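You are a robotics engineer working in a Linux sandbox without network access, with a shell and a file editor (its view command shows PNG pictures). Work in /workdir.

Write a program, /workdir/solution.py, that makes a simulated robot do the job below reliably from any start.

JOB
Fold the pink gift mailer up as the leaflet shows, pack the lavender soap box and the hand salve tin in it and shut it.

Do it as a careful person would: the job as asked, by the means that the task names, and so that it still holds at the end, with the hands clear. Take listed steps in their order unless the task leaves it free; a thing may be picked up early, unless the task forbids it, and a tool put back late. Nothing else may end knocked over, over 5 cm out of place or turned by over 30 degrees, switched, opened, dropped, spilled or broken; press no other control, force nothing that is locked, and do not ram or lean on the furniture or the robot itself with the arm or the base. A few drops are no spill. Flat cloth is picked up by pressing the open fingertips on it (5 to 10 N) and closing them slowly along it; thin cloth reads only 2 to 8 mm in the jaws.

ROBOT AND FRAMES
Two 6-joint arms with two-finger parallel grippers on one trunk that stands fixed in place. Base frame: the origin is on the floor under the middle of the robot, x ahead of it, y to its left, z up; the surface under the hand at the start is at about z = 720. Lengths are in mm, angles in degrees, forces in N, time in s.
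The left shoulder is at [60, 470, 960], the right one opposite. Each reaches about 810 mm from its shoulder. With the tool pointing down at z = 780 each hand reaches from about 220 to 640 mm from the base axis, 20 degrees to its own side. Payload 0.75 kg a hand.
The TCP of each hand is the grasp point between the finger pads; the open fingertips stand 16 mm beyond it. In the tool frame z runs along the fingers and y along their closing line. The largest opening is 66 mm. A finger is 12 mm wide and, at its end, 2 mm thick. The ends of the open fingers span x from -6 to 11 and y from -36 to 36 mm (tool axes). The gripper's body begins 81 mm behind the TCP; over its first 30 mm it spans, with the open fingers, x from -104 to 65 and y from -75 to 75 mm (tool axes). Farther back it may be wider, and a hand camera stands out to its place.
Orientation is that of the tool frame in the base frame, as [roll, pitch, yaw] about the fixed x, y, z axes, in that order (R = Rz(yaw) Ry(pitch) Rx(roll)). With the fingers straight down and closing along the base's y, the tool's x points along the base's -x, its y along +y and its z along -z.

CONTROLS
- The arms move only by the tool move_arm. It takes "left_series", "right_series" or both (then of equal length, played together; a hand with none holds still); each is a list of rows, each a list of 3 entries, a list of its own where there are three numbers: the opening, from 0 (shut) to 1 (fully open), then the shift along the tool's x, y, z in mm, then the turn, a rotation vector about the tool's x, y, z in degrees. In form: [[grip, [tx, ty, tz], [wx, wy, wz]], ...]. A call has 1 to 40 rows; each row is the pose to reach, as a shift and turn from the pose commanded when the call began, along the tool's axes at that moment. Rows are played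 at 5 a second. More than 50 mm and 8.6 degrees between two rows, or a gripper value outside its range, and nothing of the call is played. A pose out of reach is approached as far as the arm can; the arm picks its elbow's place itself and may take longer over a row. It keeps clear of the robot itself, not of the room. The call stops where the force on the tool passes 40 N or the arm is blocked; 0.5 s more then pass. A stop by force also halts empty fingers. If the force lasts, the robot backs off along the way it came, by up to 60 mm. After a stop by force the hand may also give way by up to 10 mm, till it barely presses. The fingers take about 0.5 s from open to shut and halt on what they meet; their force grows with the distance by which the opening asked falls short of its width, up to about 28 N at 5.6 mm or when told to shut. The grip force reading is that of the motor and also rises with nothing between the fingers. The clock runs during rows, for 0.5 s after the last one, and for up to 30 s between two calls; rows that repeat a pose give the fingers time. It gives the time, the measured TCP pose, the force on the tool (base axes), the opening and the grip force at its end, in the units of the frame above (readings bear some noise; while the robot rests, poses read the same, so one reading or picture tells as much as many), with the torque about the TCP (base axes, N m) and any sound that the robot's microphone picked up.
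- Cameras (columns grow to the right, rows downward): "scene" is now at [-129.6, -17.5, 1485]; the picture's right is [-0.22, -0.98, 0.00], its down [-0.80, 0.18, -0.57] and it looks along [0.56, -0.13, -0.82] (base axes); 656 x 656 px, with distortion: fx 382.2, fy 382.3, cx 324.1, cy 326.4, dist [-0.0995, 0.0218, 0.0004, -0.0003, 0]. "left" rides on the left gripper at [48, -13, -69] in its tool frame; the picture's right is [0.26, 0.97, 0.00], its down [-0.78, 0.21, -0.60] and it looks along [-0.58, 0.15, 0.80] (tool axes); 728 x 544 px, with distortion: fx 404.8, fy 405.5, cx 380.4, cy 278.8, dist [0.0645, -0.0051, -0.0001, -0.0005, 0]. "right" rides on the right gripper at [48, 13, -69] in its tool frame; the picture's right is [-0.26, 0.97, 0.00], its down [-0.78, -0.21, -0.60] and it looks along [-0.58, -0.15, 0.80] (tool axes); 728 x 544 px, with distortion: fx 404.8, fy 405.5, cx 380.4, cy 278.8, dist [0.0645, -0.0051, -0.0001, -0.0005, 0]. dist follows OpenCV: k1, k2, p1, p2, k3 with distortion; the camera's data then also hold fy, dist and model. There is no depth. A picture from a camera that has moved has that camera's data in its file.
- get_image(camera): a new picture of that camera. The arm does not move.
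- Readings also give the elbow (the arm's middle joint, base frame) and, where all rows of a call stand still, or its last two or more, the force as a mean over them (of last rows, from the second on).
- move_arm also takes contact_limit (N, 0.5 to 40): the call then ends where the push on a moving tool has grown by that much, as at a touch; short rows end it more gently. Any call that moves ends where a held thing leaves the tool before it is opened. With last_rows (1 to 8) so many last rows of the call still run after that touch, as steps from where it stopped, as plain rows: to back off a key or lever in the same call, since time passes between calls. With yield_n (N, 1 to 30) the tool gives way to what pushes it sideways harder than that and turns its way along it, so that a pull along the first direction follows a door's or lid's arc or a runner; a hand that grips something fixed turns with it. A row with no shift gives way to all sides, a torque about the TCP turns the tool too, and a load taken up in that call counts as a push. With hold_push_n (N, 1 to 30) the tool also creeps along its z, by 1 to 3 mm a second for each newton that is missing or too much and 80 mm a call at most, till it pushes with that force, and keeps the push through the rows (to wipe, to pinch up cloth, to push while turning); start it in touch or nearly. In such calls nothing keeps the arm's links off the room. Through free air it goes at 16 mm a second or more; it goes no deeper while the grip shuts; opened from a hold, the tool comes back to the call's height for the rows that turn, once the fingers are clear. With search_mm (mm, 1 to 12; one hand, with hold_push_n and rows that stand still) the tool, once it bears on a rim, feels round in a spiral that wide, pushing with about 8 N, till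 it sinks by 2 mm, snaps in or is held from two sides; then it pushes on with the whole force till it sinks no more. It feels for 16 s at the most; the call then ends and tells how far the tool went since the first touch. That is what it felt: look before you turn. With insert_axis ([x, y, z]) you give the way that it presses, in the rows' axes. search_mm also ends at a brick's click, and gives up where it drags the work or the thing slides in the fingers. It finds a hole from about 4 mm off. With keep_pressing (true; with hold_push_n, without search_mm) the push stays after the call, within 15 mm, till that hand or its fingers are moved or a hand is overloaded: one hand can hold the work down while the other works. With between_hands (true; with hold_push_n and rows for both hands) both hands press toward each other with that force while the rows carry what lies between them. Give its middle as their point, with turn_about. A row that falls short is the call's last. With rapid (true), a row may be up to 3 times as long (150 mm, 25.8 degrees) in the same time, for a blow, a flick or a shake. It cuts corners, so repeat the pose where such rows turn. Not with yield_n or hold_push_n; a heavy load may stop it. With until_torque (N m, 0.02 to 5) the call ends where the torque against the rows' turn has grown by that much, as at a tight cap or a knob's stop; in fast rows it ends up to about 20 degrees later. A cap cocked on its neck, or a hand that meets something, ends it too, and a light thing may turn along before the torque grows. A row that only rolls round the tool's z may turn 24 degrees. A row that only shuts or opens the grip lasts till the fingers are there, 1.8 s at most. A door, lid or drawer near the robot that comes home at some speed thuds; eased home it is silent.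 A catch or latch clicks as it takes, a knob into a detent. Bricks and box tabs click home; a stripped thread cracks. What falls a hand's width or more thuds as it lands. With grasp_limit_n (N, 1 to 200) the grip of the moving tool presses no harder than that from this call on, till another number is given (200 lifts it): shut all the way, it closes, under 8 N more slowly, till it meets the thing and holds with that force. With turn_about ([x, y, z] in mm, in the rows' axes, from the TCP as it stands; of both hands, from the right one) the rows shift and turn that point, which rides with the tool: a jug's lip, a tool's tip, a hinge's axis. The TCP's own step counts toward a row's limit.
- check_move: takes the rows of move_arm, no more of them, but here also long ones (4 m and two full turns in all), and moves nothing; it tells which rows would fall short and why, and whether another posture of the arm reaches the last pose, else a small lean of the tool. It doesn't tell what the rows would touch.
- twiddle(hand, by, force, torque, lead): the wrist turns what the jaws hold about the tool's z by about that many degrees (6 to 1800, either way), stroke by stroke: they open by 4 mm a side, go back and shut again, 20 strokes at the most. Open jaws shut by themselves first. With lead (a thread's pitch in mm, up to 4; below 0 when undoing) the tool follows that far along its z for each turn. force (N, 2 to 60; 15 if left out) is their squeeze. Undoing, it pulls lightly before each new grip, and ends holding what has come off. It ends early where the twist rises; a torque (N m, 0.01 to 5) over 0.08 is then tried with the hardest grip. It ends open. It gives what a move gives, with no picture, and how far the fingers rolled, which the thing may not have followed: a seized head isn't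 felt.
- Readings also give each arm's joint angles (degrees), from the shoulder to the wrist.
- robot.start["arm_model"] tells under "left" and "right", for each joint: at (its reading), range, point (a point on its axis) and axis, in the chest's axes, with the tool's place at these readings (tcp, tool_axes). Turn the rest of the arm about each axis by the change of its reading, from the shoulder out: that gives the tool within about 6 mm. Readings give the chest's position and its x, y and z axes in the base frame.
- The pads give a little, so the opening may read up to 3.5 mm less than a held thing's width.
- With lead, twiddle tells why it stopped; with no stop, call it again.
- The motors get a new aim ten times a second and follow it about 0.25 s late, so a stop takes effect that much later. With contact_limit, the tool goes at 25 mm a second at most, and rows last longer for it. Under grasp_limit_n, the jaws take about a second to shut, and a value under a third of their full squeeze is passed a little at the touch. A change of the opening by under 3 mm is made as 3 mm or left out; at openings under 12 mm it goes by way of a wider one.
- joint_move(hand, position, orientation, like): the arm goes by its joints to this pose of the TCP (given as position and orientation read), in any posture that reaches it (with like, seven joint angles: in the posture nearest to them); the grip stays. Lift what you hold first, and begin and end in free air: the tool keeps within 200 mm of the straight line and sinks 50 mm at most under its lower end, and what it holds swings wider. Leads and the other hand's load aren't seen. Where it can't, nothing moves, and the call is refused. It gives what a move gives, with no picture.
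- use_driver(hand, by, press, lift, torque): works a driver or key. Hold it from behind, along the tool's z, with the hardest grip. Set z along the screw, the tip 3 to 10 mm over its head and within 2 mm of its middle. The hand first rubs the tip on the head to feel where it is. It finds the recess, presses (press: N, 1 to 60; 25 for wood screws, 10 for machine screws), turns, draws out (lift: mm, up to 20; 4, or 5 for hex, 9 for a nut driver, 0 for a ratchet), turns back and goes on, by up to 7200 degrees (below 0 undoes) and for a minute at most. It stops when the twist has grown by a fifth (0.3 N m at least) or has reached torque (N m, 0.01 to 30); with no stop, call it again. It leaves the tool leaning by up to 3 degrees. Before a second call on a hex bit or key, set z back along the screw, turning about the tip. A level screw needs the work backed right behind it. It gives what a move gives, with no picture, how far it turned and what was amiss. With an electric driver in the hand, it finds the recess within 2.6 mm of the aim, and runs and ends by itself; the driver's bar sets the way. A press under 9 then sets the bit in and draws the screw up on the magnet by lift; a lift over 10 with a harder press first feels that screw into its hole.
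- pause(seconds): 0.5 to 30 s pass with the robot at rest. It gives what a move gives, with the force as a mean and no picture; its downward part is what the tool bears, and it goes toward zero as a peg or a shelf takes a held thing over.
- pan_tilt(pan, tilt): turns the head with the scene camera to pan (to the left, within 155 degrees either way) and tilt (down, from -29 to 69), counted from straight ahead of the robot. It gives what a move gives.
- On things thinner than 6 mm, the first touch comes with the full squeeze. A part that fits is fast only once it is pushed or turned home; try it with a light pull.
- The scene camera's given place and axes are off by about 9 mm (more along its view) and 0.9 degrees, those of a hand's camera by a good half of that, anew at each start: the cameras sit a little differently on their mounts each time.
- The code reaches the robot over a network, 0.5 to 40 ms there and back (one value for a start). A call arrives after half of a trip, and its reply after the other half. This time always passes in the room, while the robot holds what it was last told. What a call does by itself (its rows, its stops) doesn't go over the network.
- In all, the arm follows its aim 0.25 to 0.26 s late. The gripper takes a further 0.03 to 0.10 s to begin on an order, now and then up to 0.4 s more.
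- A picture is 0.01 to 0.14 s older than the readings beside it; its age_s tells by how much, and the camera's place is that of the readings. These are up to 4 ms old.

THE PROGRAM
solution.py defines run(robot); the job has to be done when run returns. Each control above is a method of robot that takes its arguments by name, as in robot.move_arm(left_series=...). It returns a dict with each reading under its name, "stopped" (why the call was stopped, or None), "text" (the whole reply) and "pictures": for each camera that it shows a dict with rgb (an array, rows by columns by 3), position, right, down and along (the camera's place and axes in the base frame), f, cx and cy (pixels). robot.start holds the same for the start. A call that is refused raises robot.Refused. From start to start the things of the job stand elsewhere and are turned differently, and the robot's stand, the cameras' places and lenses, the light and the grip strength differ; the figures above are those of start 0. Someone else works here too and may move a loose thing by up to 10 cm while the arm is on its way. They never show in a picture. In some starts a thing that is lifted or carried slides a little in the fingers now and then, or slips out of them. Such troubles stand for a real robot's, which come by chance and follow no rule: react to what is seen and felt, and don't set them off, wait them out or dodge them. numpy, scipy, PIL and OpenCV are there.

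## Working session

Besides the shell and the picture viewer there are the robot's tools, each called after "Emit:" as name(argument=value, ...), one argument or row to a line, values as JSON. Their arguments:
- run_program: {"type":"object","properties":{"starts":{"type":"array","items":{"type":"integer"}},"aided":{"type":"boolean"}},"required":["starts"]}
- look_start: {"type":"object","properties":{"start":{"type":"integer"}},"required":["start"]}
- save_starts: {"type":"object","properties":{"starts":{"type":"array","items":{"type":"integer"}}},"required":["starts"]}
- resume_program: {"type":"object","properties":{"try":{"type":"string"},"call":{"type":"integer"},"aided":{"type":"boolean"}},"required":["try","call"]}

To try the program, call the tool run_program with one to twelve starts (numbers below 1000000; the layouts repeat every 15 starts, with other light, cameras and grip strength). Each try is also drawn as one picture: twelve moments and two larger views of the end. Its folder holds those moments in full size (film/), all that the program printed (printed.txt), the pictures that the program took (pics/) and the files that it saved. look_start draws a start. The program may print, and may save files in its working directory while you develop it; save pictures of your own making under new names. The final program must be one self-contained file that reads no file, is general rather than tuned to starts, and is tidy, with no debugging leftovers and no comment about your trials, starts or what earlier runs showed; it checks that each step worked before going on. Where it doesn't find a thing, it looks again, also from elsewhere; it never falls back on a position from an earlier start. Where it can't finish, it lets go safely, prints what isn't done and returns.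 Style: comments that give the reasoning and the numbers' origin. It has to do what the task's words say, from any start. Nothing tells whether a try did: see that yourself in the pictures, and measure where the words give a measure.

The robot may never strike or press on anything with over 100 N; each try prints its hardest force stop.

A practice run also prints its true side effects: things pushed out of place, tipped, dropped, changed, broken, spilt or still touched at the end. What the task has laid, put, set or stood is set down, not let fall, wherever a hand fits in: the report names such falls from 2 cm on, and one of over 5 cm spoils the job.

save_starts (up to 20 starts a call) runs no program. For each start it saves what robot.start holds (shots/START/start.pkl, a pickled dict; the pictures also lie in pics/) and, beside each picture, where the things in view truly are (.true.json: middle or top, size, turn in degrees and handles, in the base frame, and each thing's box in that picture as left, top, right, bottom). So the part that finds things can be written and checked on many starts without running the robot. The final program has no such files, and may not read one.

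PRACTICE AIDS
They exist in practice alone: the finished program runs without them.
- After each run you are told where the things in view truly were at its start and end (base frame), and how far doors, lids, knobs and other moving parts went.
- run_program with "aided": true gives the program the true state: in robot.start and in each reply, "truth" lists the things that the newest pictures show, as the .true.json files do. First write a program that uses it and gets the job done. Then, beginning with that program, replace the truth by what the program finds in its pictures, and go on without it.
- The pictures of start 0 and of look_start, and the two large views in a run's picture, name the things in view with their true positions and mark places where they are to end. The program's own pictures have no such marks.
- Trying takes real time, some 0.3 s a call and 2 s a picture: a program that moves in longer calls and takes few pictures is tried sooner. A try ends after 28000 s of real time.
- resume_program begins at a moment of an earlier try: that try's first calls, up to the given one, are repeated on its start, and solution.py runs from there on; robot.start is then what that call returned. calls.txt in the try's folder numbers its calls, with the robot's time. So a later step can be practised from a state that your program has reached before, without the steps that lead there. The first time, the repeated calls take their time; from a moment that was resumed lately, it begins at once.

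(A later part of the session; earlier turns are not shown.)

```bash
cd /workdir && cat src/c_vision.py src/d_calib.py
```

```text
# ---------------------------------------------------------------- pictures


def axes_of(picture):
    u, _, vt = np.linalg.svd(np.column_stack([picture["right"], picture["down"], picture["along"]]))
    return u @ vt


def patches(faint, strong):
    """Those connected areas of a faint colour that have it strongly in five pixels or more."""
    count, parts = cv2.connectedComponents(np.uint8(faint))
    return np.uint8(np.bincount(parts[faint & strong], minlength=count)[parts] >= 5)


class View:
    """A picture with its camera's pose and the colour maps that the fits use."""

    def __init__(self, picture, pose=None, thin=11):
        self.rgb = np.asarray(picture["rgb"])
        self.f = vec(picture["f"], picture.get("fy", picture["f"]))
        self.c = vec(picture["cx"], picture["cy"])
        self.dist = np.array(picture.get("dist", np.zeros(5)), float)
        self.pose = pose or (np.array(picture["position"], float), axes_of(picture))
        smooth = cv2.GaussianBlur(self.rgb.astype(np.float32), (0, 0), 0.8)
        r, g, b = np.moveaxis(smooth, -1, 0)
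        self.light = r + g + b + 30
        # Wood, paper and the robot have as much green as the mean of red and blue, in any light. The card
        # lacks a tenth of its light in green, lit or shaded. The lower quartile stands for the colour cast,
        # within limits, since card or tray may fill the picture.
        share = (r + b - 2 * g) / self.light
        share -= np.clip(np.percentile(share[::4, ::4], 25), -0.035, 0.01)
        self.magenta = share * self.light
        # The card has 0.7 to 0.85 times as much blue as red, the soap box about as much or more.
        # Where the red is overexposed, half as much of the card's colour shows.
        self.pink = ((share > np.where(r > 245, 0.025, 0.055)) & (b < 0.92 * r)).astype(np.uint8)
        # A gift's colour is faint on thin, blurred rims, and elsewhere farther from grey than any cast takes white.
        self.purple = patches((share > 0.04) & (b > 0.92 * r) & (b > 1.05 * g), (b - g > 0.06 * self.light) & (b > 80))
        self.green = patches((share < -0.04) & (g > 0.95 * r), (g - np.maximum(r, b) > 0.04 * self.light) & (g > 50))
        # Black and dark grey areas are the robot, unless they are thin (in pixels), as the card's cut edges are.
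        white = np.percentile(r[::4, ::4], 99)
        grey = (np.abs(share) < 0.055) & (r - b < 0.27 * r) & (r < 0.5 * white) | (r < 0.28 * white)
        kernel = np.ones((thin, thin))
        self.hidden = cv2.dilate(cv2.morphologyEx(grey.astype(np.uint8), cv2.MORPH_OPEN, kernel), np.ones((thin + 2,) * 2))
        self.hidden[:4] = self.hidden[-4:] = self.hidden[:, :4] = self.hidden[:, -4:] = 1

    def project(self, points, pose=None):
        C, R = pose or self.pose
        P = (points - C) @ R
        xy = P[..., :2] / np.maximum(P[..., 2:], 1e-3)
        x, y = xy[..., 0], xy[..., 1]
        k1, k2, p1, p2 = self.dist[:4]
        r = np.minimum(x * x + y * y, 3.0)
        k = 1 + k1 * r + k2 * r * r
        bent = np.stack([x * k + 2 * p1 * x * y + p2 * (r + 2 * x * x),
                         y * k + 2 * p2 * x * y + p1 * (r + 2 * y * y)], -1)
        return bent * self.f + self.c

    def rays(self, pixels):
        K = np.array([[self.f[0], 0, self.c[0]], [0, self.f[1], self.c[1]], [0, 0, 1]])
        xy = cv2.undistortPoints(np.asarray(pixels, float).reshape(-1, 1, 2), K, self.dist).reshape(-1, 2)
        return np.column_stack([xy, np.ones(len(xy))]) @ self.pose[1].T

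    def on_plane(self, pixels, z):
        C, rays = self.pose[0], self.rays(pixels)
        return C + rays * ((z - C[2]) / rays[:, 2:])

    def sample(self, image, pixels, order=0, outside=0):
        return map_coordinates(image, [pixels[..., 1], pixels[..., 0]], order=order, cval=outside)

    def across(self, points, along, outward):
        """The pixels of points on an edge, and the picture's direction across the edge, outward."""
        at = self.project(points)
        t = self.project(points + 0.5 * along) - at
        n = np.stack([t[:, 1], -t[:, 0]], 1) / (np.linalg.norm(t, axis=1, keepdims=True) + 1e-9)
        return at, n * np.sign(((self.project(points + 0.5 * outward) - at) * n).sum(1, keepdims=True))

    def find_edges(self, points, along, outward, reach):
        """For points on the card's outline: where the pink ends, within reach pixels across the edge."""
        at, n = self.across(points, along, outward)
        s = np.arange(-reach - 3, reach + 3.01, 0.5)
        line = at[:, None] + n[:, None] * s[:, None]
        colour, hidden = self.sample(self.magenta, line, 1), self.sample(self.hidden, line, outside=1)
        drop = np.zeros_like(colour)
        drop[:, 6:-6] = (colour[:, 4:-8] - colour[:, 8:-4]) * self.sample(self.pink, line)[:, 2:-10]
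        drop[hidden > 0] = 0
        i, j = np.arange(len(at)), np.clip((drop * np.exp(-0.5 * (s / reach) ** 2)).argmax(1), 1, len(s) - 2)
        before, peak, after = drop[i, j - 1], drop[i, j], drop[i, j + 1]
        finer = np.clip(0.5 * (before - after) / (before - 2 * peak + after - 1e-6), -1, 1)
        seen = (hidden[:, len(s) // 2] == 0) & ((points - self.pose[0]) @ self.pose[1][:, 2] > 20)
        # Grain makes steps of up to 8 in this colour; the edge of shaded card makes one of about 18.
        return seen, seen & (peak > 10), at + n * (s[j] + 0.5 * finer)[:, None], n


# ---------------------------------------------------------------- the mailer

TABLE = 720.0
CARD = 2.7
# The die line in the mailer's own frame (mm): origin in the middle of the floor, u to the right,
# v toward the lid. Each panel: parent, a point on its crease, the crease's axis, and its outline,
# anticlockwise. Panels of the left side are mirror images of those of the right.
EAR = [(89.75, 62.3), (141, 62.3), (144.8, 66.4), (144.9, 104), (119.7, 118), (89.75, 120)]
HALF = {
    "back ear": ("back", (89.75, 0), -Y, EAR),
    "front ear": ("front", (89.75, 0), -Y, [(u, -v) for u, v in EAR[::-1]]),
    "outer": ("floor", (93.2, 0), -Y, [(93.2, -60.4), (156.3, -60.4), (156.3, 60.4), (93.2, 60.4)]),
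    "top": ("outer", (156.3, 0), -Y, [(156.3, -56.6), (163.1, -56.3), (163.1, 56.3), (156.3, 56.6)]),
    "inner": ("top", (163.1, 0), -Y, [(163.1, -56.3), (224.1, -53.4), (224.1, 53.4), (163.1, 56.3)]),
    "wing": ("lid", (81.7, 0), -Y, [(81.7, 124), (96.1, 127.8), (108, 135.8), (117.9, 146.1), (127.3, 158.8),
                                    (136, 173.3), (136.1, 211.4), (81.7, 230.6)]),
}
PANELS = {
    "floor": (None, (0, 0), X, [(-93.2, -59.1), (93.2, -59.1), (93.2, 59.1), (-93.2, 59.1)]),
    "front": ("floor", (0, -59.1), -X, [(-89.75, -121.9), (-11, -121.9), (-7.5, -114), (0, -111), (7.5, -114),
                                        (11, -121.9), (89.75, -121.9), (89.75, -59.1), (-89.75, -59.1)]),
    "back": ("floor", (0, 59.1), X, [(-89.75, 59.1), (89.75, 59.1), (89.75, 122.1), (-89.75, 122.1)]),
    "lid": ("back", (0, 122.1), X, [(-81.7, 122.1), (81.7, 122.1), (81.7, 236.6), (-81.7, 236.6)]),
    "tuck": ("lid", (0, 236.6), X, [(-77.5, 236.6), (77.5, 236.6), (77.5, 276.5), (71.4, 287.6), (60.1, 293.8),
                                    (-60.1, 293.8), (-71.4, 287.6), (-77.5, 276.5)]),
}
for _side, _s in (("right", 1), ("left", -1)):
    for _name, (_parent, _at, _axis, _outline) in HALF.items():
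        PANELS[f"{_side} {_name}"] = (f"{_side} {_parent}" if _parent in HALF else _parent, (_s * _at[0], 0),
                                      _s * _axis, [(_s * u, v) for u, v in _outline[::_s]])
CREASES = list(PANELS)[1:]


def die_map():
    """The number of the panel at each half millimetre of a 600 mm square round the floor's middle, or -1."""
    cells = np.full((1201, 1201), -1, np.int16)
    for k, (_, _, _, outline) in enumerate(PANELS.values()):
        cv2.fillPoly(cells, [np.int32(np.round(2 * np.array(outline) + 600))], k)
    return cells


def panel_edges(spacing=3.5):
    """Points along the panels' edges: panel, place, direction along the edge and out of the panel."""
    out = []
    for k, (_, _, _, outline) in enumerate(PANELS.values()):
        for a, b in zip(outline, outline[1:] + outline[:1]):
            a, d = vec(*a, 0), vec(*b, 0) - vec(*a, 0)
            count = int(np.linalg.norm(d) / spacing)
            points = [a + d * (i + 1) / (count + 1) for i in range(count)]
            # The tabs on the inner walls' ends are left out of the outline.
            out += [(k, p, unit(d), np.cross(unit(d), Z)) for p in points if abs(p[0]) < 224 or not 17 < abs(p[1]) < 45]
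    return [np.array(column) for column in zip(*out)]


DIE = die_map()
EDGE_PANEL, EDGE_AT, EDGE_ALONG, EDGE_OUT = panel_edges()


class Mailer:
    """Where the mailer lies and how far each crease is folded (degrees)."""

    def __init__(self, x, y, yaw, folds=None):
        self.x, self.y, self.yaw = self.place = vec(x, y, yaw)
        self.folds = dict.fromkeys(CREASES, 0.0) | (folds or {})
        self.R = rot(yaw * Z)
        self.frames = {"floor": (self.R, self.at(0, 0))}

    def at(self, u, v, w=0.0):
        return vec(self.x, self.y, TABLE) + self.R @ vec(u, v, w)

    def way(self, u, v, w):
        return self.R @ unit([u, v, w])

    def frame(self, panel):
        """Turn and shift that take a panel's points from the die line to where they are now."""
        if panel not in self.frames:
            parent, (u, v), axis, _ = PANELS[panel]
            R, t = self.frame(parent)
            turn, pivot = rot(self.folds[panel] * axis), vec(u, v, CARD / 2)
            self.frames[panel] = R @ turn, t + R @ (pivot - turn @ pivot)
        return self.frames[panel]

    def on(self, panel, u, v, w=0.0):
        R, t = self.frame(panel)
        return t + R @ vec(u, v, w)

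    def folded(self, folds):
        return Mailer(*self.place, self.folds | folds)

    def moved(self, place):
        return Mailer(*place, self.folds)

    def plane(self, panel):
        """The innermost panel that lies about in one plane with this one."""
        return self.plane(PANELS[panel][0]) if abs(self.folds.get(panel, 90)) < 35 else panel

    def shown(self, view, pixels):
        """The number of the panel that each pixel should show, or -1."""
        rays = view.rays(pixels)
        nearest, panel = np.full(len(rays), np.inf), np.full(len(rays), -1)
        for k, name in enumerate(PANELS):
            R, t = self.frame(name)
            eye, d = R.T @ (view.pose[0] - t), rays @ R
            far = (CARD * (eye[2] > 0) - eye[2]) / (d[:, 2] + 1e-12)
            cell = np.clip(2 * (eye[:2] + far[:, None] * d[:, :2]) + 600.5, 0, 1200).astype(int)
            hit = (far > 0) & (far < nearest) & (DIE[cell[:, 1], cell[:, 0]] == k)
            nearest[hit], panel[hit] = far[hit], k
        return panel

    def edges(self, view, which=slice(None)):
        """Points on the edges of the panels' faces that look at the camera, with their two directions."""
        R, t = (np.array(column)[EDGE_PANEL[which]] for column in zip(*map(self.frame, PANELS)))
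        at, along, out = (np.einsum("nij,nj->ni", R, a[which]) for a in (EDGE_AT, EDGE_ALONG, EDGE_OUT))
        inner_face = ((view.pose[0] - t) * R[:, :, 2]).sum(1, keepdims=True) > 0
        return t + at + inner_face * CARD * R[:, :, 2], along, out

    def silhouette(self, view):
        """Which edge points have card on one side and none on the other, as the camera sees them."""
        at, n = view.across(*self.edges(view))
        inside, near, beyond = (self.shown(view, at + k * n) >= 0 for k in (-1.5, 1, 3))
        return np.nonzero(inside & ~near & ~beyond)[0]


def search(view, around, span, turn, steps=8):
    """The place on a grid, within span mm and turn degrees, with the most pink just inside the silhouette only."""
    shifts = np.linspace(-span, span, 2 * steps + 1)
    grid = np.array([(dx, dy, 0) for dx in shifts for dy in shifts])
    margin = max(4.0, span / steps)
    best = -np.inf, None
    for angle in np.linspace(-turn, turn, 2 * int(np.ceil(2.5 * turn / margin)) + 1):
        m = around.moved(around.place + angle * Z)
        points, _, outward = m.edges(view, m.silhouette(view)[::3])
        scores = 0
        for sign in (1, -1):
            pixels = view.project(points - sign * margin * outward + grid[:, None])
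            free = 1 - view.sample(view.hidden, pixels, outside=1)
            scores = scores + sign * ((view.sample(view.pink, pixels) - 0.5) * free).sum(-1)
        if scores.max() > best[0]:
            best = scores.max(), m.moved(m.place + grid[scores.argmax()])
    return best[1]


def fit_camera(view, mailer, reaches):
    """Moves the view's camera till the flat blank's outline fits; gives the count of edge points that agree."""
    points, along, outward = mailer.edges(view, mailer.silhouette(view))
    for reach in reaches:
        seen, found, edge, n = view.find_edges(points, along, outward, reach)
        if found.sum() < 40:
            return 0
        C, R = view.pose

        def misses(x):
            pixels = view.project(points[found], (C + x[:3], rot(x[3:]) @ R))
            return np.r_[((pixels - edge[found]) * n[found]).sum(1), 0.02 * x[:3], 0.1 * x[3:]]

        fit = least_squares(misses, np.zeros(6), loss="cauchy", f_scale=reach / 4)
        view.pose = C + fit.x[:3], rot(fit.x[3:]) @ R
    good = (np.abs(fit.fun[:-6]) < 0.7).sum()
    return good if good > 0.6 * seen.sum() else 0


def carry_camera(view, seeming, mailer):
    """Moves the view's camera so that what seemed to lie at one place lies at the other."""
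    turn = mailer.R @ seeming.R.T
    view.pose = mailer.at(0, 0) + turn @ (view.pose[0] - seeming.at(0, 0)), turn @ view.pose[1]


def locate_camera(view, mailer):
    """A hand camera's true pose in the mailer's frame, from a picture of the flat blank, or None.

    Before calibration, the errors of the arm and of the scene camera add up to 80 mm and 14 degrees."""
    told, best = view.pose, (100, None)
    for span, turn in (0, 0), (40, 7), (80, 14):
        view.pose = told
        if span:
            carry_camera(view, search(view, mailer, span, turn, 10), mailer)
        good = fit_camera(view, mailer, (14, 12, 10, 8, 5, 3, 3))
        if good > best[0]:
            best = good, (mailer.R.T @ (view.pose[0] - mailer.at(0, 0)), mailer.R.T @ view.pose[1])
    return best[1]


def fit_mailer(view, guess, free):
    """Fits the place, and the folds named in free (with their likely errors), to the silhouette.

    Gives the mailer and the share of the silhouette in view that agrees with it."""
    def unpack(x):
        return Mailer(*x[:3], guess.folds | dict(zip(free, x[3:])))

    start = x = np.r_[guess.place, [guess.folds[name] for name in free]]
    sizes = np.r_[20, 20, 10, list(free.values())]
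    for reach in (4, 3, 2, 2):
        which = unpack(x).silhouette(view)
        seen, found, edge, n = view.find_edges(*unpack(x).edges(view, which), reach)
        if found.sum() < 40:
            return guess, 0.0

        def misses(x):
            return ((view.project(unpack(x).edges(view, which[found])[0]) - edge[found]) * n[found]).sum(1)

        # Two steps of Gauss and Newton, in which points count the less the farther they miss.
        slopes = np.column_stack([(misses(x + step) - misses(x)) * 10 for step in 0.1 * np.eye(len(x))])
        for _ in range(2):
            miss = misses(x)
            weighted = slopes.T / (1 + (miss / (reach / 4)) ** 2)
            x = x - np.linalg.solve(weighted @ slopes + np.diag(sizes**-2.0), weighted @ miss + (x - start) / sizes**2)
    return unpack(x), (np.abs(misses(x)) < 0.8).sum() / seen.sum()


def likeliest(view, mailer, choices):
    """The mailer with that choice of folds which the picture bears out best: pink just where there is card,
    each plane evenly lit, and a line or a step along the cut edges of the outermost panel in doubt."""
    mailers, doubted = [mailer.folded(folds) for folds in choices], list(choices[0])[-1]
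    own, (_, crease, axis, _) = list(PANELS).index(doubted), PANELS[doubted]
    cut = (EDGE_PANEL == own) & (np.abs(np.cross(EDGE_AT - vec(*crease, 0), axis)[:, 2]) > 8)
    corners = np.concatenate([view.project(m.edges(view)[0]) for m in mailers])
    low, high = np.clip([corners.min(0) - 5, corners.max(0) + 5], 0, view.pink.shape[::-1]).astype(int)
    pixels = np.mgrid[low[0]:high[0], low[1]:high[1]].reshape(2, -1).T
    pixels = pixels[(view.hidden[pixels[:, 1], pixels[:, 0]] == 0) & (pixels.sum(1) % 2 == 0)]
    brightness = np.log(view.light)
    contrast = cv2.morphologyEx(brightness, cv2.MORPH_GRADIENT, np.ones((3, 3)))
    pink, light = view.pink[pixels[:, 1], pixels[:, 0]] > 0, brightness[pixels[:, 1], pixels[:, 0]]

    def misfit(mailer):
        panel = mailer.shown(view, pixels)
        planes = np.array([mailer.plane(name) for name in PANELS])[panel]
        shades = [light[pink & (panel >= 0) & (planes == name)] for name in PANELS]
        # Upright card is a quarter darker than flat card; a pixel that far off counts almost as a wrong colour.
        uneven = sum(np.minimum(3 * np.abs(a - np.median(a)), 0.7).sum() for a in shades if len(a))
        at, n = view.across(*mailer.edges(view, cut))
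        in_view = (mailer.shown(view, at - 0.3 * n) == own) & (view.sample(view.hidden, at, outside=1) == 0)
        # Across three pixels the light changes by 5 % at most on plain card, and by over 15 % at a cut edge.
        plain = np.clip(1 - view.sample(contrast, at[in_view], 1) / 0.08, -1, 1).sum()
        return (pink != (panel >= 0)).sum() + uneven + 3 * plain

    return min(mailers, key=misfit)


def find_blank(view):
    """Rough place of the flat blank anywhere in a picture."""
    rows, columns = np.nonzero(cv2.morphologyEx(view.pink, cv2.MORPH_OPEN, np.ones((7, 7))))
    spots = view.on_plane(np.column_stack([columns, rows])[::20], TABLE + CARD) if len(rows) else np.zeros((0, 3))
    spots = spots[np.linalg.norm(spots[:, :2], axis=1) < 800]
    if len(spots) < 100:
        return None
    return search(view, search(view, Mailer(*np.median(spots[:, :2], axis=0), 0.0), 140, 180, 12), 12, 5)


# ---------------------------------------------------------------- the gifts

Gift = namedtuple("Gift", "name colour length width height slot")
# Slot is the place along u in the mailer: 7 mm stay between the two, and 20 to the wings.
SOAP = Gift("lavender soap box", "purple", 75, 50, 19, -28)
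TIN = Gift("hand salve tin", "green", 49, 49, 17, 31)
# The tray's floor, the mailer's and the table all lie within 3 mm of this height.
FOOT = TABLE + 3


def find_gift(view, gift):
    """The middle of a gift's foot and the direction of its long side (degrees), or None."""
    mask = getattr(view, gift.colour)
    pixels = np.argwhere(mask)[:, ::-1]
    if len(pixels) < 15:
        return None
    spots = view.on_plane(pixels, FOOT + gift.height)[:, :2]
    reachable = (np.abs(spots - (400, 0)) < (260, 560)).all(1)
    if reachable.sum() < 15:
        return None
    # The gift is where most of its colour lies within a circle of its own length.
    seeds = spots[reachable][::1 + reachable.sum() // 100]
    near = np.linalg.norm(spots - seeds[:, None], axis=2) < gift.length * 1.15
    hull = cv2.convexHull(np.int32(pixels[near[near.sum(1).argmax()]]))
    inside = cv2.fillConvexPoly(np.zeros_like(mask), hull, 1)
    # The white label lies in the middle of the top, so it tells the place from any side.
    _, parts, sizes, _ = cv2.connectedComponentsWithStats(cv2.erode(inside & (1 - mask), np.ones((3, 3))))
    largest = sizes[1:, cv2.CC_STAT_AREA].argmax() + 1 if len(sizes) > 1 else None
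    labelled = largest is not None and sizes[largest, cv2.CC_STAT_AREA] > 0.12 * inside.sum()

    def rectangle(pixels, height):
        middle, (a, b), angle = cv2.minAreaRect(np.float32(view.on_plane(pixels, FOOT + height)[:, :2]))
        return vec(*middle, FOOT), angle if a > b else angle + 90, vec(max(a, b), min(a, b))

    middle, angle, size = rectangle(hull[:, 0], gift.height / 2)
    # Its sides, seen aslant, make it look up to 25 mm larger.
    if not (np.abs(size - (gift.length + 8, gift.width + 8)) < 20).all():
        return None
    return rectangle(np.argwhere(parts == largest)[:, ::-1], gift.height)[:2] if labelled else (middle, angle)
# ---------------------------------------------------------------- calibration

# How large each of an arm's errors is likely to be (degrees and mm), in the order of Arm.errors.
ERROR_SIZES = vec(1, 1, 1, 2.5, 1.5, 1.5, 4, 4, 3, 0.3, 0.3, 3.5, 3.5, 3.5, 0.35, 0.35, 0.35)
# Hand attitudes from which the blank is viewed: lean toward the other arm, lean toward the robot,
# roll. They spread over the attitudes that the job uses, so that every joint's error shows.
SURVEY = [(20, 20, 0), (10, 25, -55), (45, 15, -30), (50, -10, 30), (40, 25, 70), (20, -10, 130), (-5, 0, 90),
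          (0, 5, 30)]
# Corners of the gripper's rail, cameras and wrist, in the tool frame.
BODY = np.array([(x, y, z) for x in (-37, 33) for y in (-77, 77) for z in (-77, -103)]
                + [(67, y, z) for y in (-25, 25) for z in (-72, -97)]
                + [(x, y, z) for x, z in ((-120, -120), (-96, -93), (-75, -142)) for y in (-32, 32)]
                + [(x, y, -200) for x in (-40, 40) for y in (-30, 30)], float)
# The deck that carries the arms ends at x = 160 and z = 822; the robot keeps 13 mm more away from it.
DECK_X, DECK_Z = 180.0, 840.0


def attitude(arm, inward, back, roll):
    return rot(-arm.side * inward * X) @ rot(back * Y) @ rot(-arm.side * roll * Z) @ DOWN


def clear_of_deck(tip, R):
    points = tip + (BODY - TIP) @ R.T
    return not ((points[:, 0] < DECK_X + 5) & (points[:, 2] < DECK_Z + 10)).any()


def viewpoint(arm, target, R, distance):
    """Fingertip place from which the hand's camera sees target in its picture's free upper middle."""
    ray = R @ arm.mount[1] @ unit([0, -0.15, 1])
    return target - distance * ray - R @ (arm.mount[0] - TIP)


def fit_errors(arms, shots, mailer):
    """Fits the arms' errors and the blank's place to shots: (arm, joints, camera pose in the mailer's frame)."""
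    def unpack(x):
        return dict(zip(arms, x[3:].reshape(-1, 17))), Mailer(*x[:3])

    def misses(x):
        errors, m = unpack(x)
        out = []
        for arm, q, (C, R) in shots:
            tip, (c, A) = arm.pose(q, errors[arm])[0], arm.camera(q, errors[arm])
            turn = m.R @ R @ A.T
            # The miss is taken at the fingertips, where it matters; a picture is good to 0.3 mm and 0.08 degrees.
            out += [(m.at(*C) + turn @ (tip - c) - tip) / 0.3, rotvec(turn) / 0.08]
        return np.concatenate(out + [e / ERROR_SIZES for e in errors.values()])

    start = np.concatenate([[mailer.x, mailer.y, mailer.yaw]] + [arm.errors for arm in arms])
    fit = least_squares(misses, start, loss="soft_l1", f_scale=3.0, x_scale="jac", max_nfev=30)
    errors, mailer = unpack(fit.x)
    for arm in arms:
        q = arm.goal_joints()
        arm.errors = errors[arm]
        arm.goal = arm.pose(q)
    return mailer, 0.3 * np.linalg.norm(fit.fun[:6 * len(shots)].reshape(-1, 6)[:, :3], axis=1)
```

```bash
cd /workdir && cat src/e_job.py src/h_run.py dev/build.py dev/harness.py dev/e40.py
```

```text
# Head directions (pan, tilt): the first has the work place and the tray in the picture's middle.
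HEAD = [(-10, 57), (25, 50), (-45, 50), (0, 69)]


class Watcher(Hands):
    """Keeps track of the mailer with the cameras."""

    mailer = None
    scene_pose = None

    def look(self, arm):
        # A picture is up to 0.14 s older than the readings, and the soft arm still creeps when a call ends.
        self.call("pause", seconds=1)
        return View(self.ask("get_image", camera=arm.name)["pictures"][arm.name], arm.camera())

    def scene(self):
        return View(self.ask("get_image", camera="scene")["pictures"]["scene"], self.scene_pose, thin=3)

    def look_at(self, arm, target, attitudes):
        """A picture of target by a hand's camera, in the first of these attitudes that is in reach, or None."""
        for R in attitudes:
            for distance in (230, 260, 290):
                tip = viewpoint(arm, target, R, distance)
                if tip[2] > 790 and clear_of_deck(tip, R) and arm.joints(tip, R, 1) is not None:
                    self.play({arm: self.swing(arm, tip, R, 1.0)})
                    return self.look(arm)
        return None

    def seek_blank(self):
        """The flat blank as the scene camera sees it before it is calibrated, and that view."""
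        self.scene_pose = None
        for pan, tilt in HEAD:
            self.call("pan_tilt", pan=pan, tilt=tilt)
            view = self.scene()
            blank = find_blank(view)
            if blank is not None:
                blank, agreement = fit_mailer(view, blank, {})
                # The camera's own error, not yet known, makes up to half of the outline miss by a pixel.
                if agreement > 0.3:
                    return blank, view
        raise Failed("the flat mailer is not to be seen")

    def calibrate(self):
        """Finds the errors of both arms and of the scene camera, with the flat blank as the target."""
        self.go_home(*self.arms)
        self.mailer = before = self.seek_blank()[0]
        survey = []
        for arm in self.arms:
            for angles in SURVEY:
                view = self.look_at(arm, before.at(0, 20), [attitude(arm, *angles)])
                if view is not None:
                    survey.append((arm, arm.q, view))
            self.go_home(arm)
        after, scene = self.seek_blank()
        check(np.abs(after.place - before.place).max() < 2, "the mailer was moved during calibration")
        # Pictures that cannot be matched at first often can once the larger errors are known.
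        for _ in range(2):
            shots = []
            for arm, q, view in survey:
                view.pose = arm.camera(q)
                pose = locate_camera(view, self.mailer)
                shots += [(arm, q, pose)] if pose else []
            check(shots, "the hands' cameras did not find the mailer")
            self.mailer, misses = fit_errors(self.arms, shots, self.mailer)
        D("calibrated", len(survey), len(shots), misses.round(1), self.left.errors.round(1), self.right.errors.round(1))
        for arm in self.arms:
            agreeing = sum(shot[0] is arm and miss < 2 for shot, miss in zip(shots, misses))
            check(agreeing >= 4, f"the {arm.name} camera saw too little of the mailer")
        carry_camera(scene, after, self.mailer)
        check(fit_camera(scene, self.mailer, (4, 3, 2, 2)), "the scene camera could not be calibrated")
        self.scene_pose = scene.pose

    def expect(self, folds):
        self.mailer = self.mailer.folded(folds)

    def update(self, doubts=None):
        """Finds the mailer anew and gives its folds. doubts: panels, each with the angles that it may be at.

        Panels that move together are named together. Where they are hidden, the first choice is taken."""
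        doubts = doubts or {}
        view = self.scene()
        # The hands shift it by a centimetre or so; someone else may have moved it by ten.
        for span, turn in (15, 5), (120, 40):
            m = search(view, self.mailer, span, turn)
            for names, choices in doubts.items():
                m = likeliest(view, m, [dict(zip(names.split(", "), np.atleast_1d(angles))) for angles in choices])
            # The back wall carries the tall lid, so its angle shows well in every picture.
            measured = dict.fromkeys(", ".join(("back", *doubts)).split(", "), 6.0)
            fitted, agreement = fit_mailer(view, search(view, m, 12, 4, 4), dict.fromkeys(CREASES, 2.0) | measured)
            D(f"   see {fitted.place} {agreement:.2f}", {name: round(fitted.folds[name]) for name in measured}, V(self, fitted))
            if agreement > 0.6:
                self.mailer = Mailer(*fitted.place, m.folds | {name: fitted.folds[name] for name in measured})
                return self.mailer.folds
        raise Failed("the mailer is not to be seen as it should be")


# ---------------------------------------------------------------- the job


def steps_of(job):
    """The leaflet's steps, with the packing put in while the box is still wide open."""
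    left, right = job.arms
    return [("finding the mailer", job.calibrate),
            ("the back wall", job.raise_back),
            ("the front wall", job.raise_front),
            ("the right ears", job.fold_ears, right),
            ("the left ears", job.fold_ears, left),
            ("the right wall", job.roll_side, right),
            ("the left wall", job.roll_side, left),
            ("packing the soap", job.pack, SOAP),
            ("packing the tin", job.pack, TIN),
            ("the right wing", job.fold_wing, right),
            ("the left wing", job.fold_wing, left),
            ("shutting the lid", job.shut)]


def attempt(job, step, *arguments):
    """Runs a step up to four times; each begins by looking how things stand. Gives the last trouble, or None."""
    for _ in range(4):
        try:
            return step(*arguments)
        except Failed as why:
            trouble = why
            F(job, why)
        with suppress(Failed):
            job.withdraw()
    return trouble


def run(robot):
    job = Packer(robot)
    steps = steps_of(job)
    for k, (_, *step) in enumerate(steps):
        trouble = attempt(job, *step)
        if trouble:
            print(f"Stopped because {trouble}. Not done: {', '.join(name for name, *_ in steps[k:])}.")
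            return
    with suppress(Failed):
        job.go_home(*job.arms)
    print("The mailer is folded, packed and shut.")
import sys,glob,pickle,os
exp=sys.argv[1]; res=None
if len(sys.argv)>2:
    f=glob.glob(f'/workdir/runs/{sys.argv[2]}*/state_{sys.argv[3]}.pk')[0]; res=open(f,'rb').read(); print('resume',f,'call',pickle.loads(res)[0])
s=''.join(open(f).read() for f in sorted(glob.glob('/workdir/src/[a-y]_*.py')))+f'RESUME={res!r}\nUNTIL={os.environ.get("UNTIL")!r}\n'+open('/workdir/dev/geo.py').read()+open('/workdir/dev/harness.py').read()+open(f'/workdir/dev/{exp}.py').read()
compile(s,'solution.py','exec'); open('/workdir/solution.py','w').write(s)
import pickle, time, sys
np.set_printoptions(precision=1, suppress=True, linewidth=220)
class Spy:
    def __init__(s, robot, n=0):
        s.r=robot; s.start=robot.start; s.Refused=robot.Refused; s.n=n; s.truth={}; s.job=None
    def __getattr__(s, name):
        f=getattr(s.r,name)
        def call(**kw):
            r=f(**kw); s.n+=1
            for t in r.get('truth') or []: s.truth[t['name'].replace('pink gift mailer ','')]=dict(t,n=s.n)
            if name!='move_arm' and 'heard' in r['text']: print('   MSG',s.n,name,[l for l in r['text'].split('\n') if 'heard' in l])
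            if name=='move_arm':
                for l in r['text'].split('\n'):
                    if not l.startswith(('time','left_','right_','chest','head','left joints','right joints')): print('   MSG',s.n,l[:200])
            if name=='get_image' and s.job is not None and not DRY:
                c=kw['camera']; j=s.job; arm=getattr(j,c) if c!='scene' else None
                pickle.dump(dict(pic=r['pictures'][c],cam=c,pose=arm.camera() if arm else getattr(j,'scene_pose',None),truth=r.get('truth'),hands=[(*a.pose(),a.width) for a in j.arms],mailer=(lambda m:(m.x,m.y,m.yaw,dict(m.folds)))(j.mailer) if getattr(j,'mailer',None) else None),open(f'p{s.n:03d}_{c}.pkl','wb'))
                cv2.imwrite(f'p{s.n:03d}_{c}.png',r['pictures'][c]['rgb'][...,::-1])
            return r
        return call
def dump(o):
    if isinstance(o,Mailer): return ('M',o.x,o.y,o.yaw,o.folds)
    return o
def mark(j,name):
    st={k:dump(v) for k,v in j.__dict__.items() if k not in('robot','arms','left','right','reply')}
    pickle.dump((j.robot.n,st,[a.__dict__ for a in j.arms]),open(f'state_{name}.pk','wb')); print('MARK',name,'call',j.robot.n,'t',j.reply.get('time'))
def begin(robot):
    if not RESUME:
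        j=Packer(Spy(robot))
    else:
        n,st,arms=pickle.loads(RESUME); j=Packer.__new__(Packer); j.robot=Spy(robot,n); j.arms=(Arm.__new__(Arm),Arm.__new__(Arm)); j.left,j.right=j.arms
        for a,d in zip(j.arms,arms): a.push=np.zeros(3); a.bearing=np.zeros(3); a.__dict__.update(d); a.log=[]; a.home=vec(330,300*a.side,930)
        for k,v in st.items(): setattr(j,k,Mailer(*v[1:]) if isinstance(v,tuple) and len(v) and isinstance(v[0],str) and v[0]=='M' else v)
        j.reply=robot.start; j.clicks=getattr(j,'clicks',0)
    j.robot.job=j; JOB.append(j)
    return j
SHORT={'front wall':'F','back wall':'B','lid':'lid','tuck flap':'tuck','right front ear':'rfe','right back ear':'rbe','left front ear':'lfe','left back ear':'lbe','right outer wall':'rO','right wall top':'rT','right inner wall':'rI','left outer wall':'lO','left wall top':'lT','left inner wall':'lI','right lid wing':'rW','left lid wing':'lW'}
def mine(k): return k.replace(' wall top',' top').replace(' wall','').replace(' flap','').replace('lid wing','wing')
def true_mailer(j):
    """the truth, carried into the calibrated frame"""
    t=j.robot.truth; P=[];Q=[]; old=getattr(j,'tfolds',{}); j.tfolds=old=old|{mine(k):t[k]['now'] for k in SHORT if k in t}
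    if 'pink gift mailer' not in t: return j.mailer
    b=t['pink gift mailer']
    for k in('right back ear','left back ear','right lid wing','left lid wing','right front ear','left front ear'):
        w='front wall' if 'front' in k else 'back wall'
        if k in t and w in t and t[k]['n']>t[w]['n'] and not b['tilt'] and abs(old.get('lid',0))<2 and t[w]['now']>40:
            a=rot(-b['yaw']*Z)@t[k]['axis']; a=a*np.sign(a[2]); t[w]=dict(t[w],now=np.degrees(np.arctan2(a[2],a[1]*(-1 if 'front' in k else 1)))); old[mine(w)]=t[w]['now']
    n=t['pink gift mailer']['n']; m0=Mailer(0,0,0,old)
    for k in SHORT:
        if k in t and t[k]['n']==n and mine(k) in('front','back','right outer','left outer'):
            P.append(m0.on(mine(k),*PANELS[mine(k)][1],1.35)[:2]); Q.append(t[k]['pivot'][:2])
    b=t['pink gift mailer']; P=np.array(P+[(0,0)]); Q=np.array(Q+[b['centre'][:2]])
    f=least_squares(lambda x:np.r_[(P@rot(x[2]*Z)[:2,:2].T+x[:2]-Q).ravel(),x[2]-b['yaw']],[*b['centre'][:2],b['yaw']]).x
    if not hasattr(j,'toff'):
        if j.scene_pose is None: return j.mailer
        j.toff=vec(j.mailer.x,j.mailer.y,j.mailer.yaw)-f
    return Mailer(*(f+j.toff),old)
LAST={}; JOB=[]; SHOTS=[]; DRY=False
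def T(j,tag='',*arms,pic=False,expect=None):
    t=j.robot.truth; b=t.get('pink gift mailer'); n=j.robot.n; M=j.mailer
    if M is None: return
    m=true_mailer(j) if b else (M.folded(expect) if expect else M)
    if DRY and not hasattr(j,'toff'): j.toff=np.zeros(3)
    s=f"[{n}] {tag}: "+' '.join(f"{v}={t[k]['now']:.0f}" for k,v in SHORT.items() if k in t and abs(t[k]['now']-LAST.get(k,0))>.9); LAST.update({k:t[k]['now'] for k in SHORT if k in t and abs(t[k]['now']-LAST.get(k,0))>.9})
    if b: s+=f" | off {(M.R.T@(m.at(0,0)-M.at(0,0)))[:2]} {m.yaw-M.yaw:.1f}"+(f" tilt {b['tilt']} z {b['centre'][2]}" if b['tilt'] or b['centre'][2]>722 else '')
    H=[(*a.pose(),a.width) for a in j.arms]
    for a in arms:
        i=j.arms.index(a)
        if DRY: s+=f" | {a.name[0]} q {a.q.round().astype(int)} "+' '.join(clash(m,*H[i],1.0,H[1-i])); continue
        s+=f" | {a.name[0]} miss {(M.R.T@(a.pose()[0]-a.goal[0])).round()} F {(M.R.T@a.force).round()} w {a.width:.0f} ".replace('. ',' ').replace('.]',']')+' '.join(clash(m,*H[i],1.0,H[1-i]))
    print(' '.join(s.split()))
    if pic:
        im=np.vstack([draw(m,H,e,330,.8) for e in ((0.01,-1,.05),(1,.3,.7))]); cv2.putText(im,f'{n} {tag}',(3,15),0,.5,(0,0,0)); SHOTS.append(im)
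        S=SHOTS[-10:]; S=S+[S[0]*0]*(-len(S)%5 if len(S)>5 else 0); cv2.imwrite('views.png',np.vstack([np.hstack(S[i:i+5]) for i in range(0,len(S),5)]))

def D(*a):
    if not a[0].startswith('   press') or abs(float(a[0].split()[3]))>3: print(*a)
def V(j,fitted):
    if not j.robot.truth.get('pink gift mailer'): return ''
    keep=j.mailer; j.mailer=fitted; m=true_mailer(j); j.mailer=keep
    return f'err {fitted.place-m.place}'
def F(j,e):
    import traceback; print('RETRY',j.robot.n,e,[(x.name,x.lineno) for x in traceback.extract_tb(e.__traceback__)][1:]); T(j,'failed')
    j.fails=getattr(j,'fails',0)+1; mark(j,f'fail{j.fails}')
    if DRY or j.fails>MAXFAIL: raise Stop(str(e))
class Stop(Exception): pass
MAXFAIL=3
_print=print
def print(*a,**k):
    if DRY: return _print(*a,**k)
    with open('log.txt','a') as f: _print(*a,**k,file=f)
    if str(a[0]).startswith(('RETRY','GAVE','STOP')): _print(*a[:3])

def run(robot):
    j=begin(robot); names='cal back front rears lears right left soap tin rwing lwing shut'.split()
    try:
        for k,(name,*step) in enumerate(steps_of(j)):
            if k<getattr(j,'done',0): continue
            if RESUME and getattr(j,'fails',0) and not hasattr(j,'resumed'): j.resumed=1; j.fails=0; j.withdraw()
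            t=attempt(j,*step)
            if t: print('GAVE UP',name,t); return
            j.done=k+1; T(j,'DONE '+name); mark(j,names[k])
            if names[k]==UNTIL: return
        j.go_home(*j.arms)
    except Stop as e: print('STOP',e)
```

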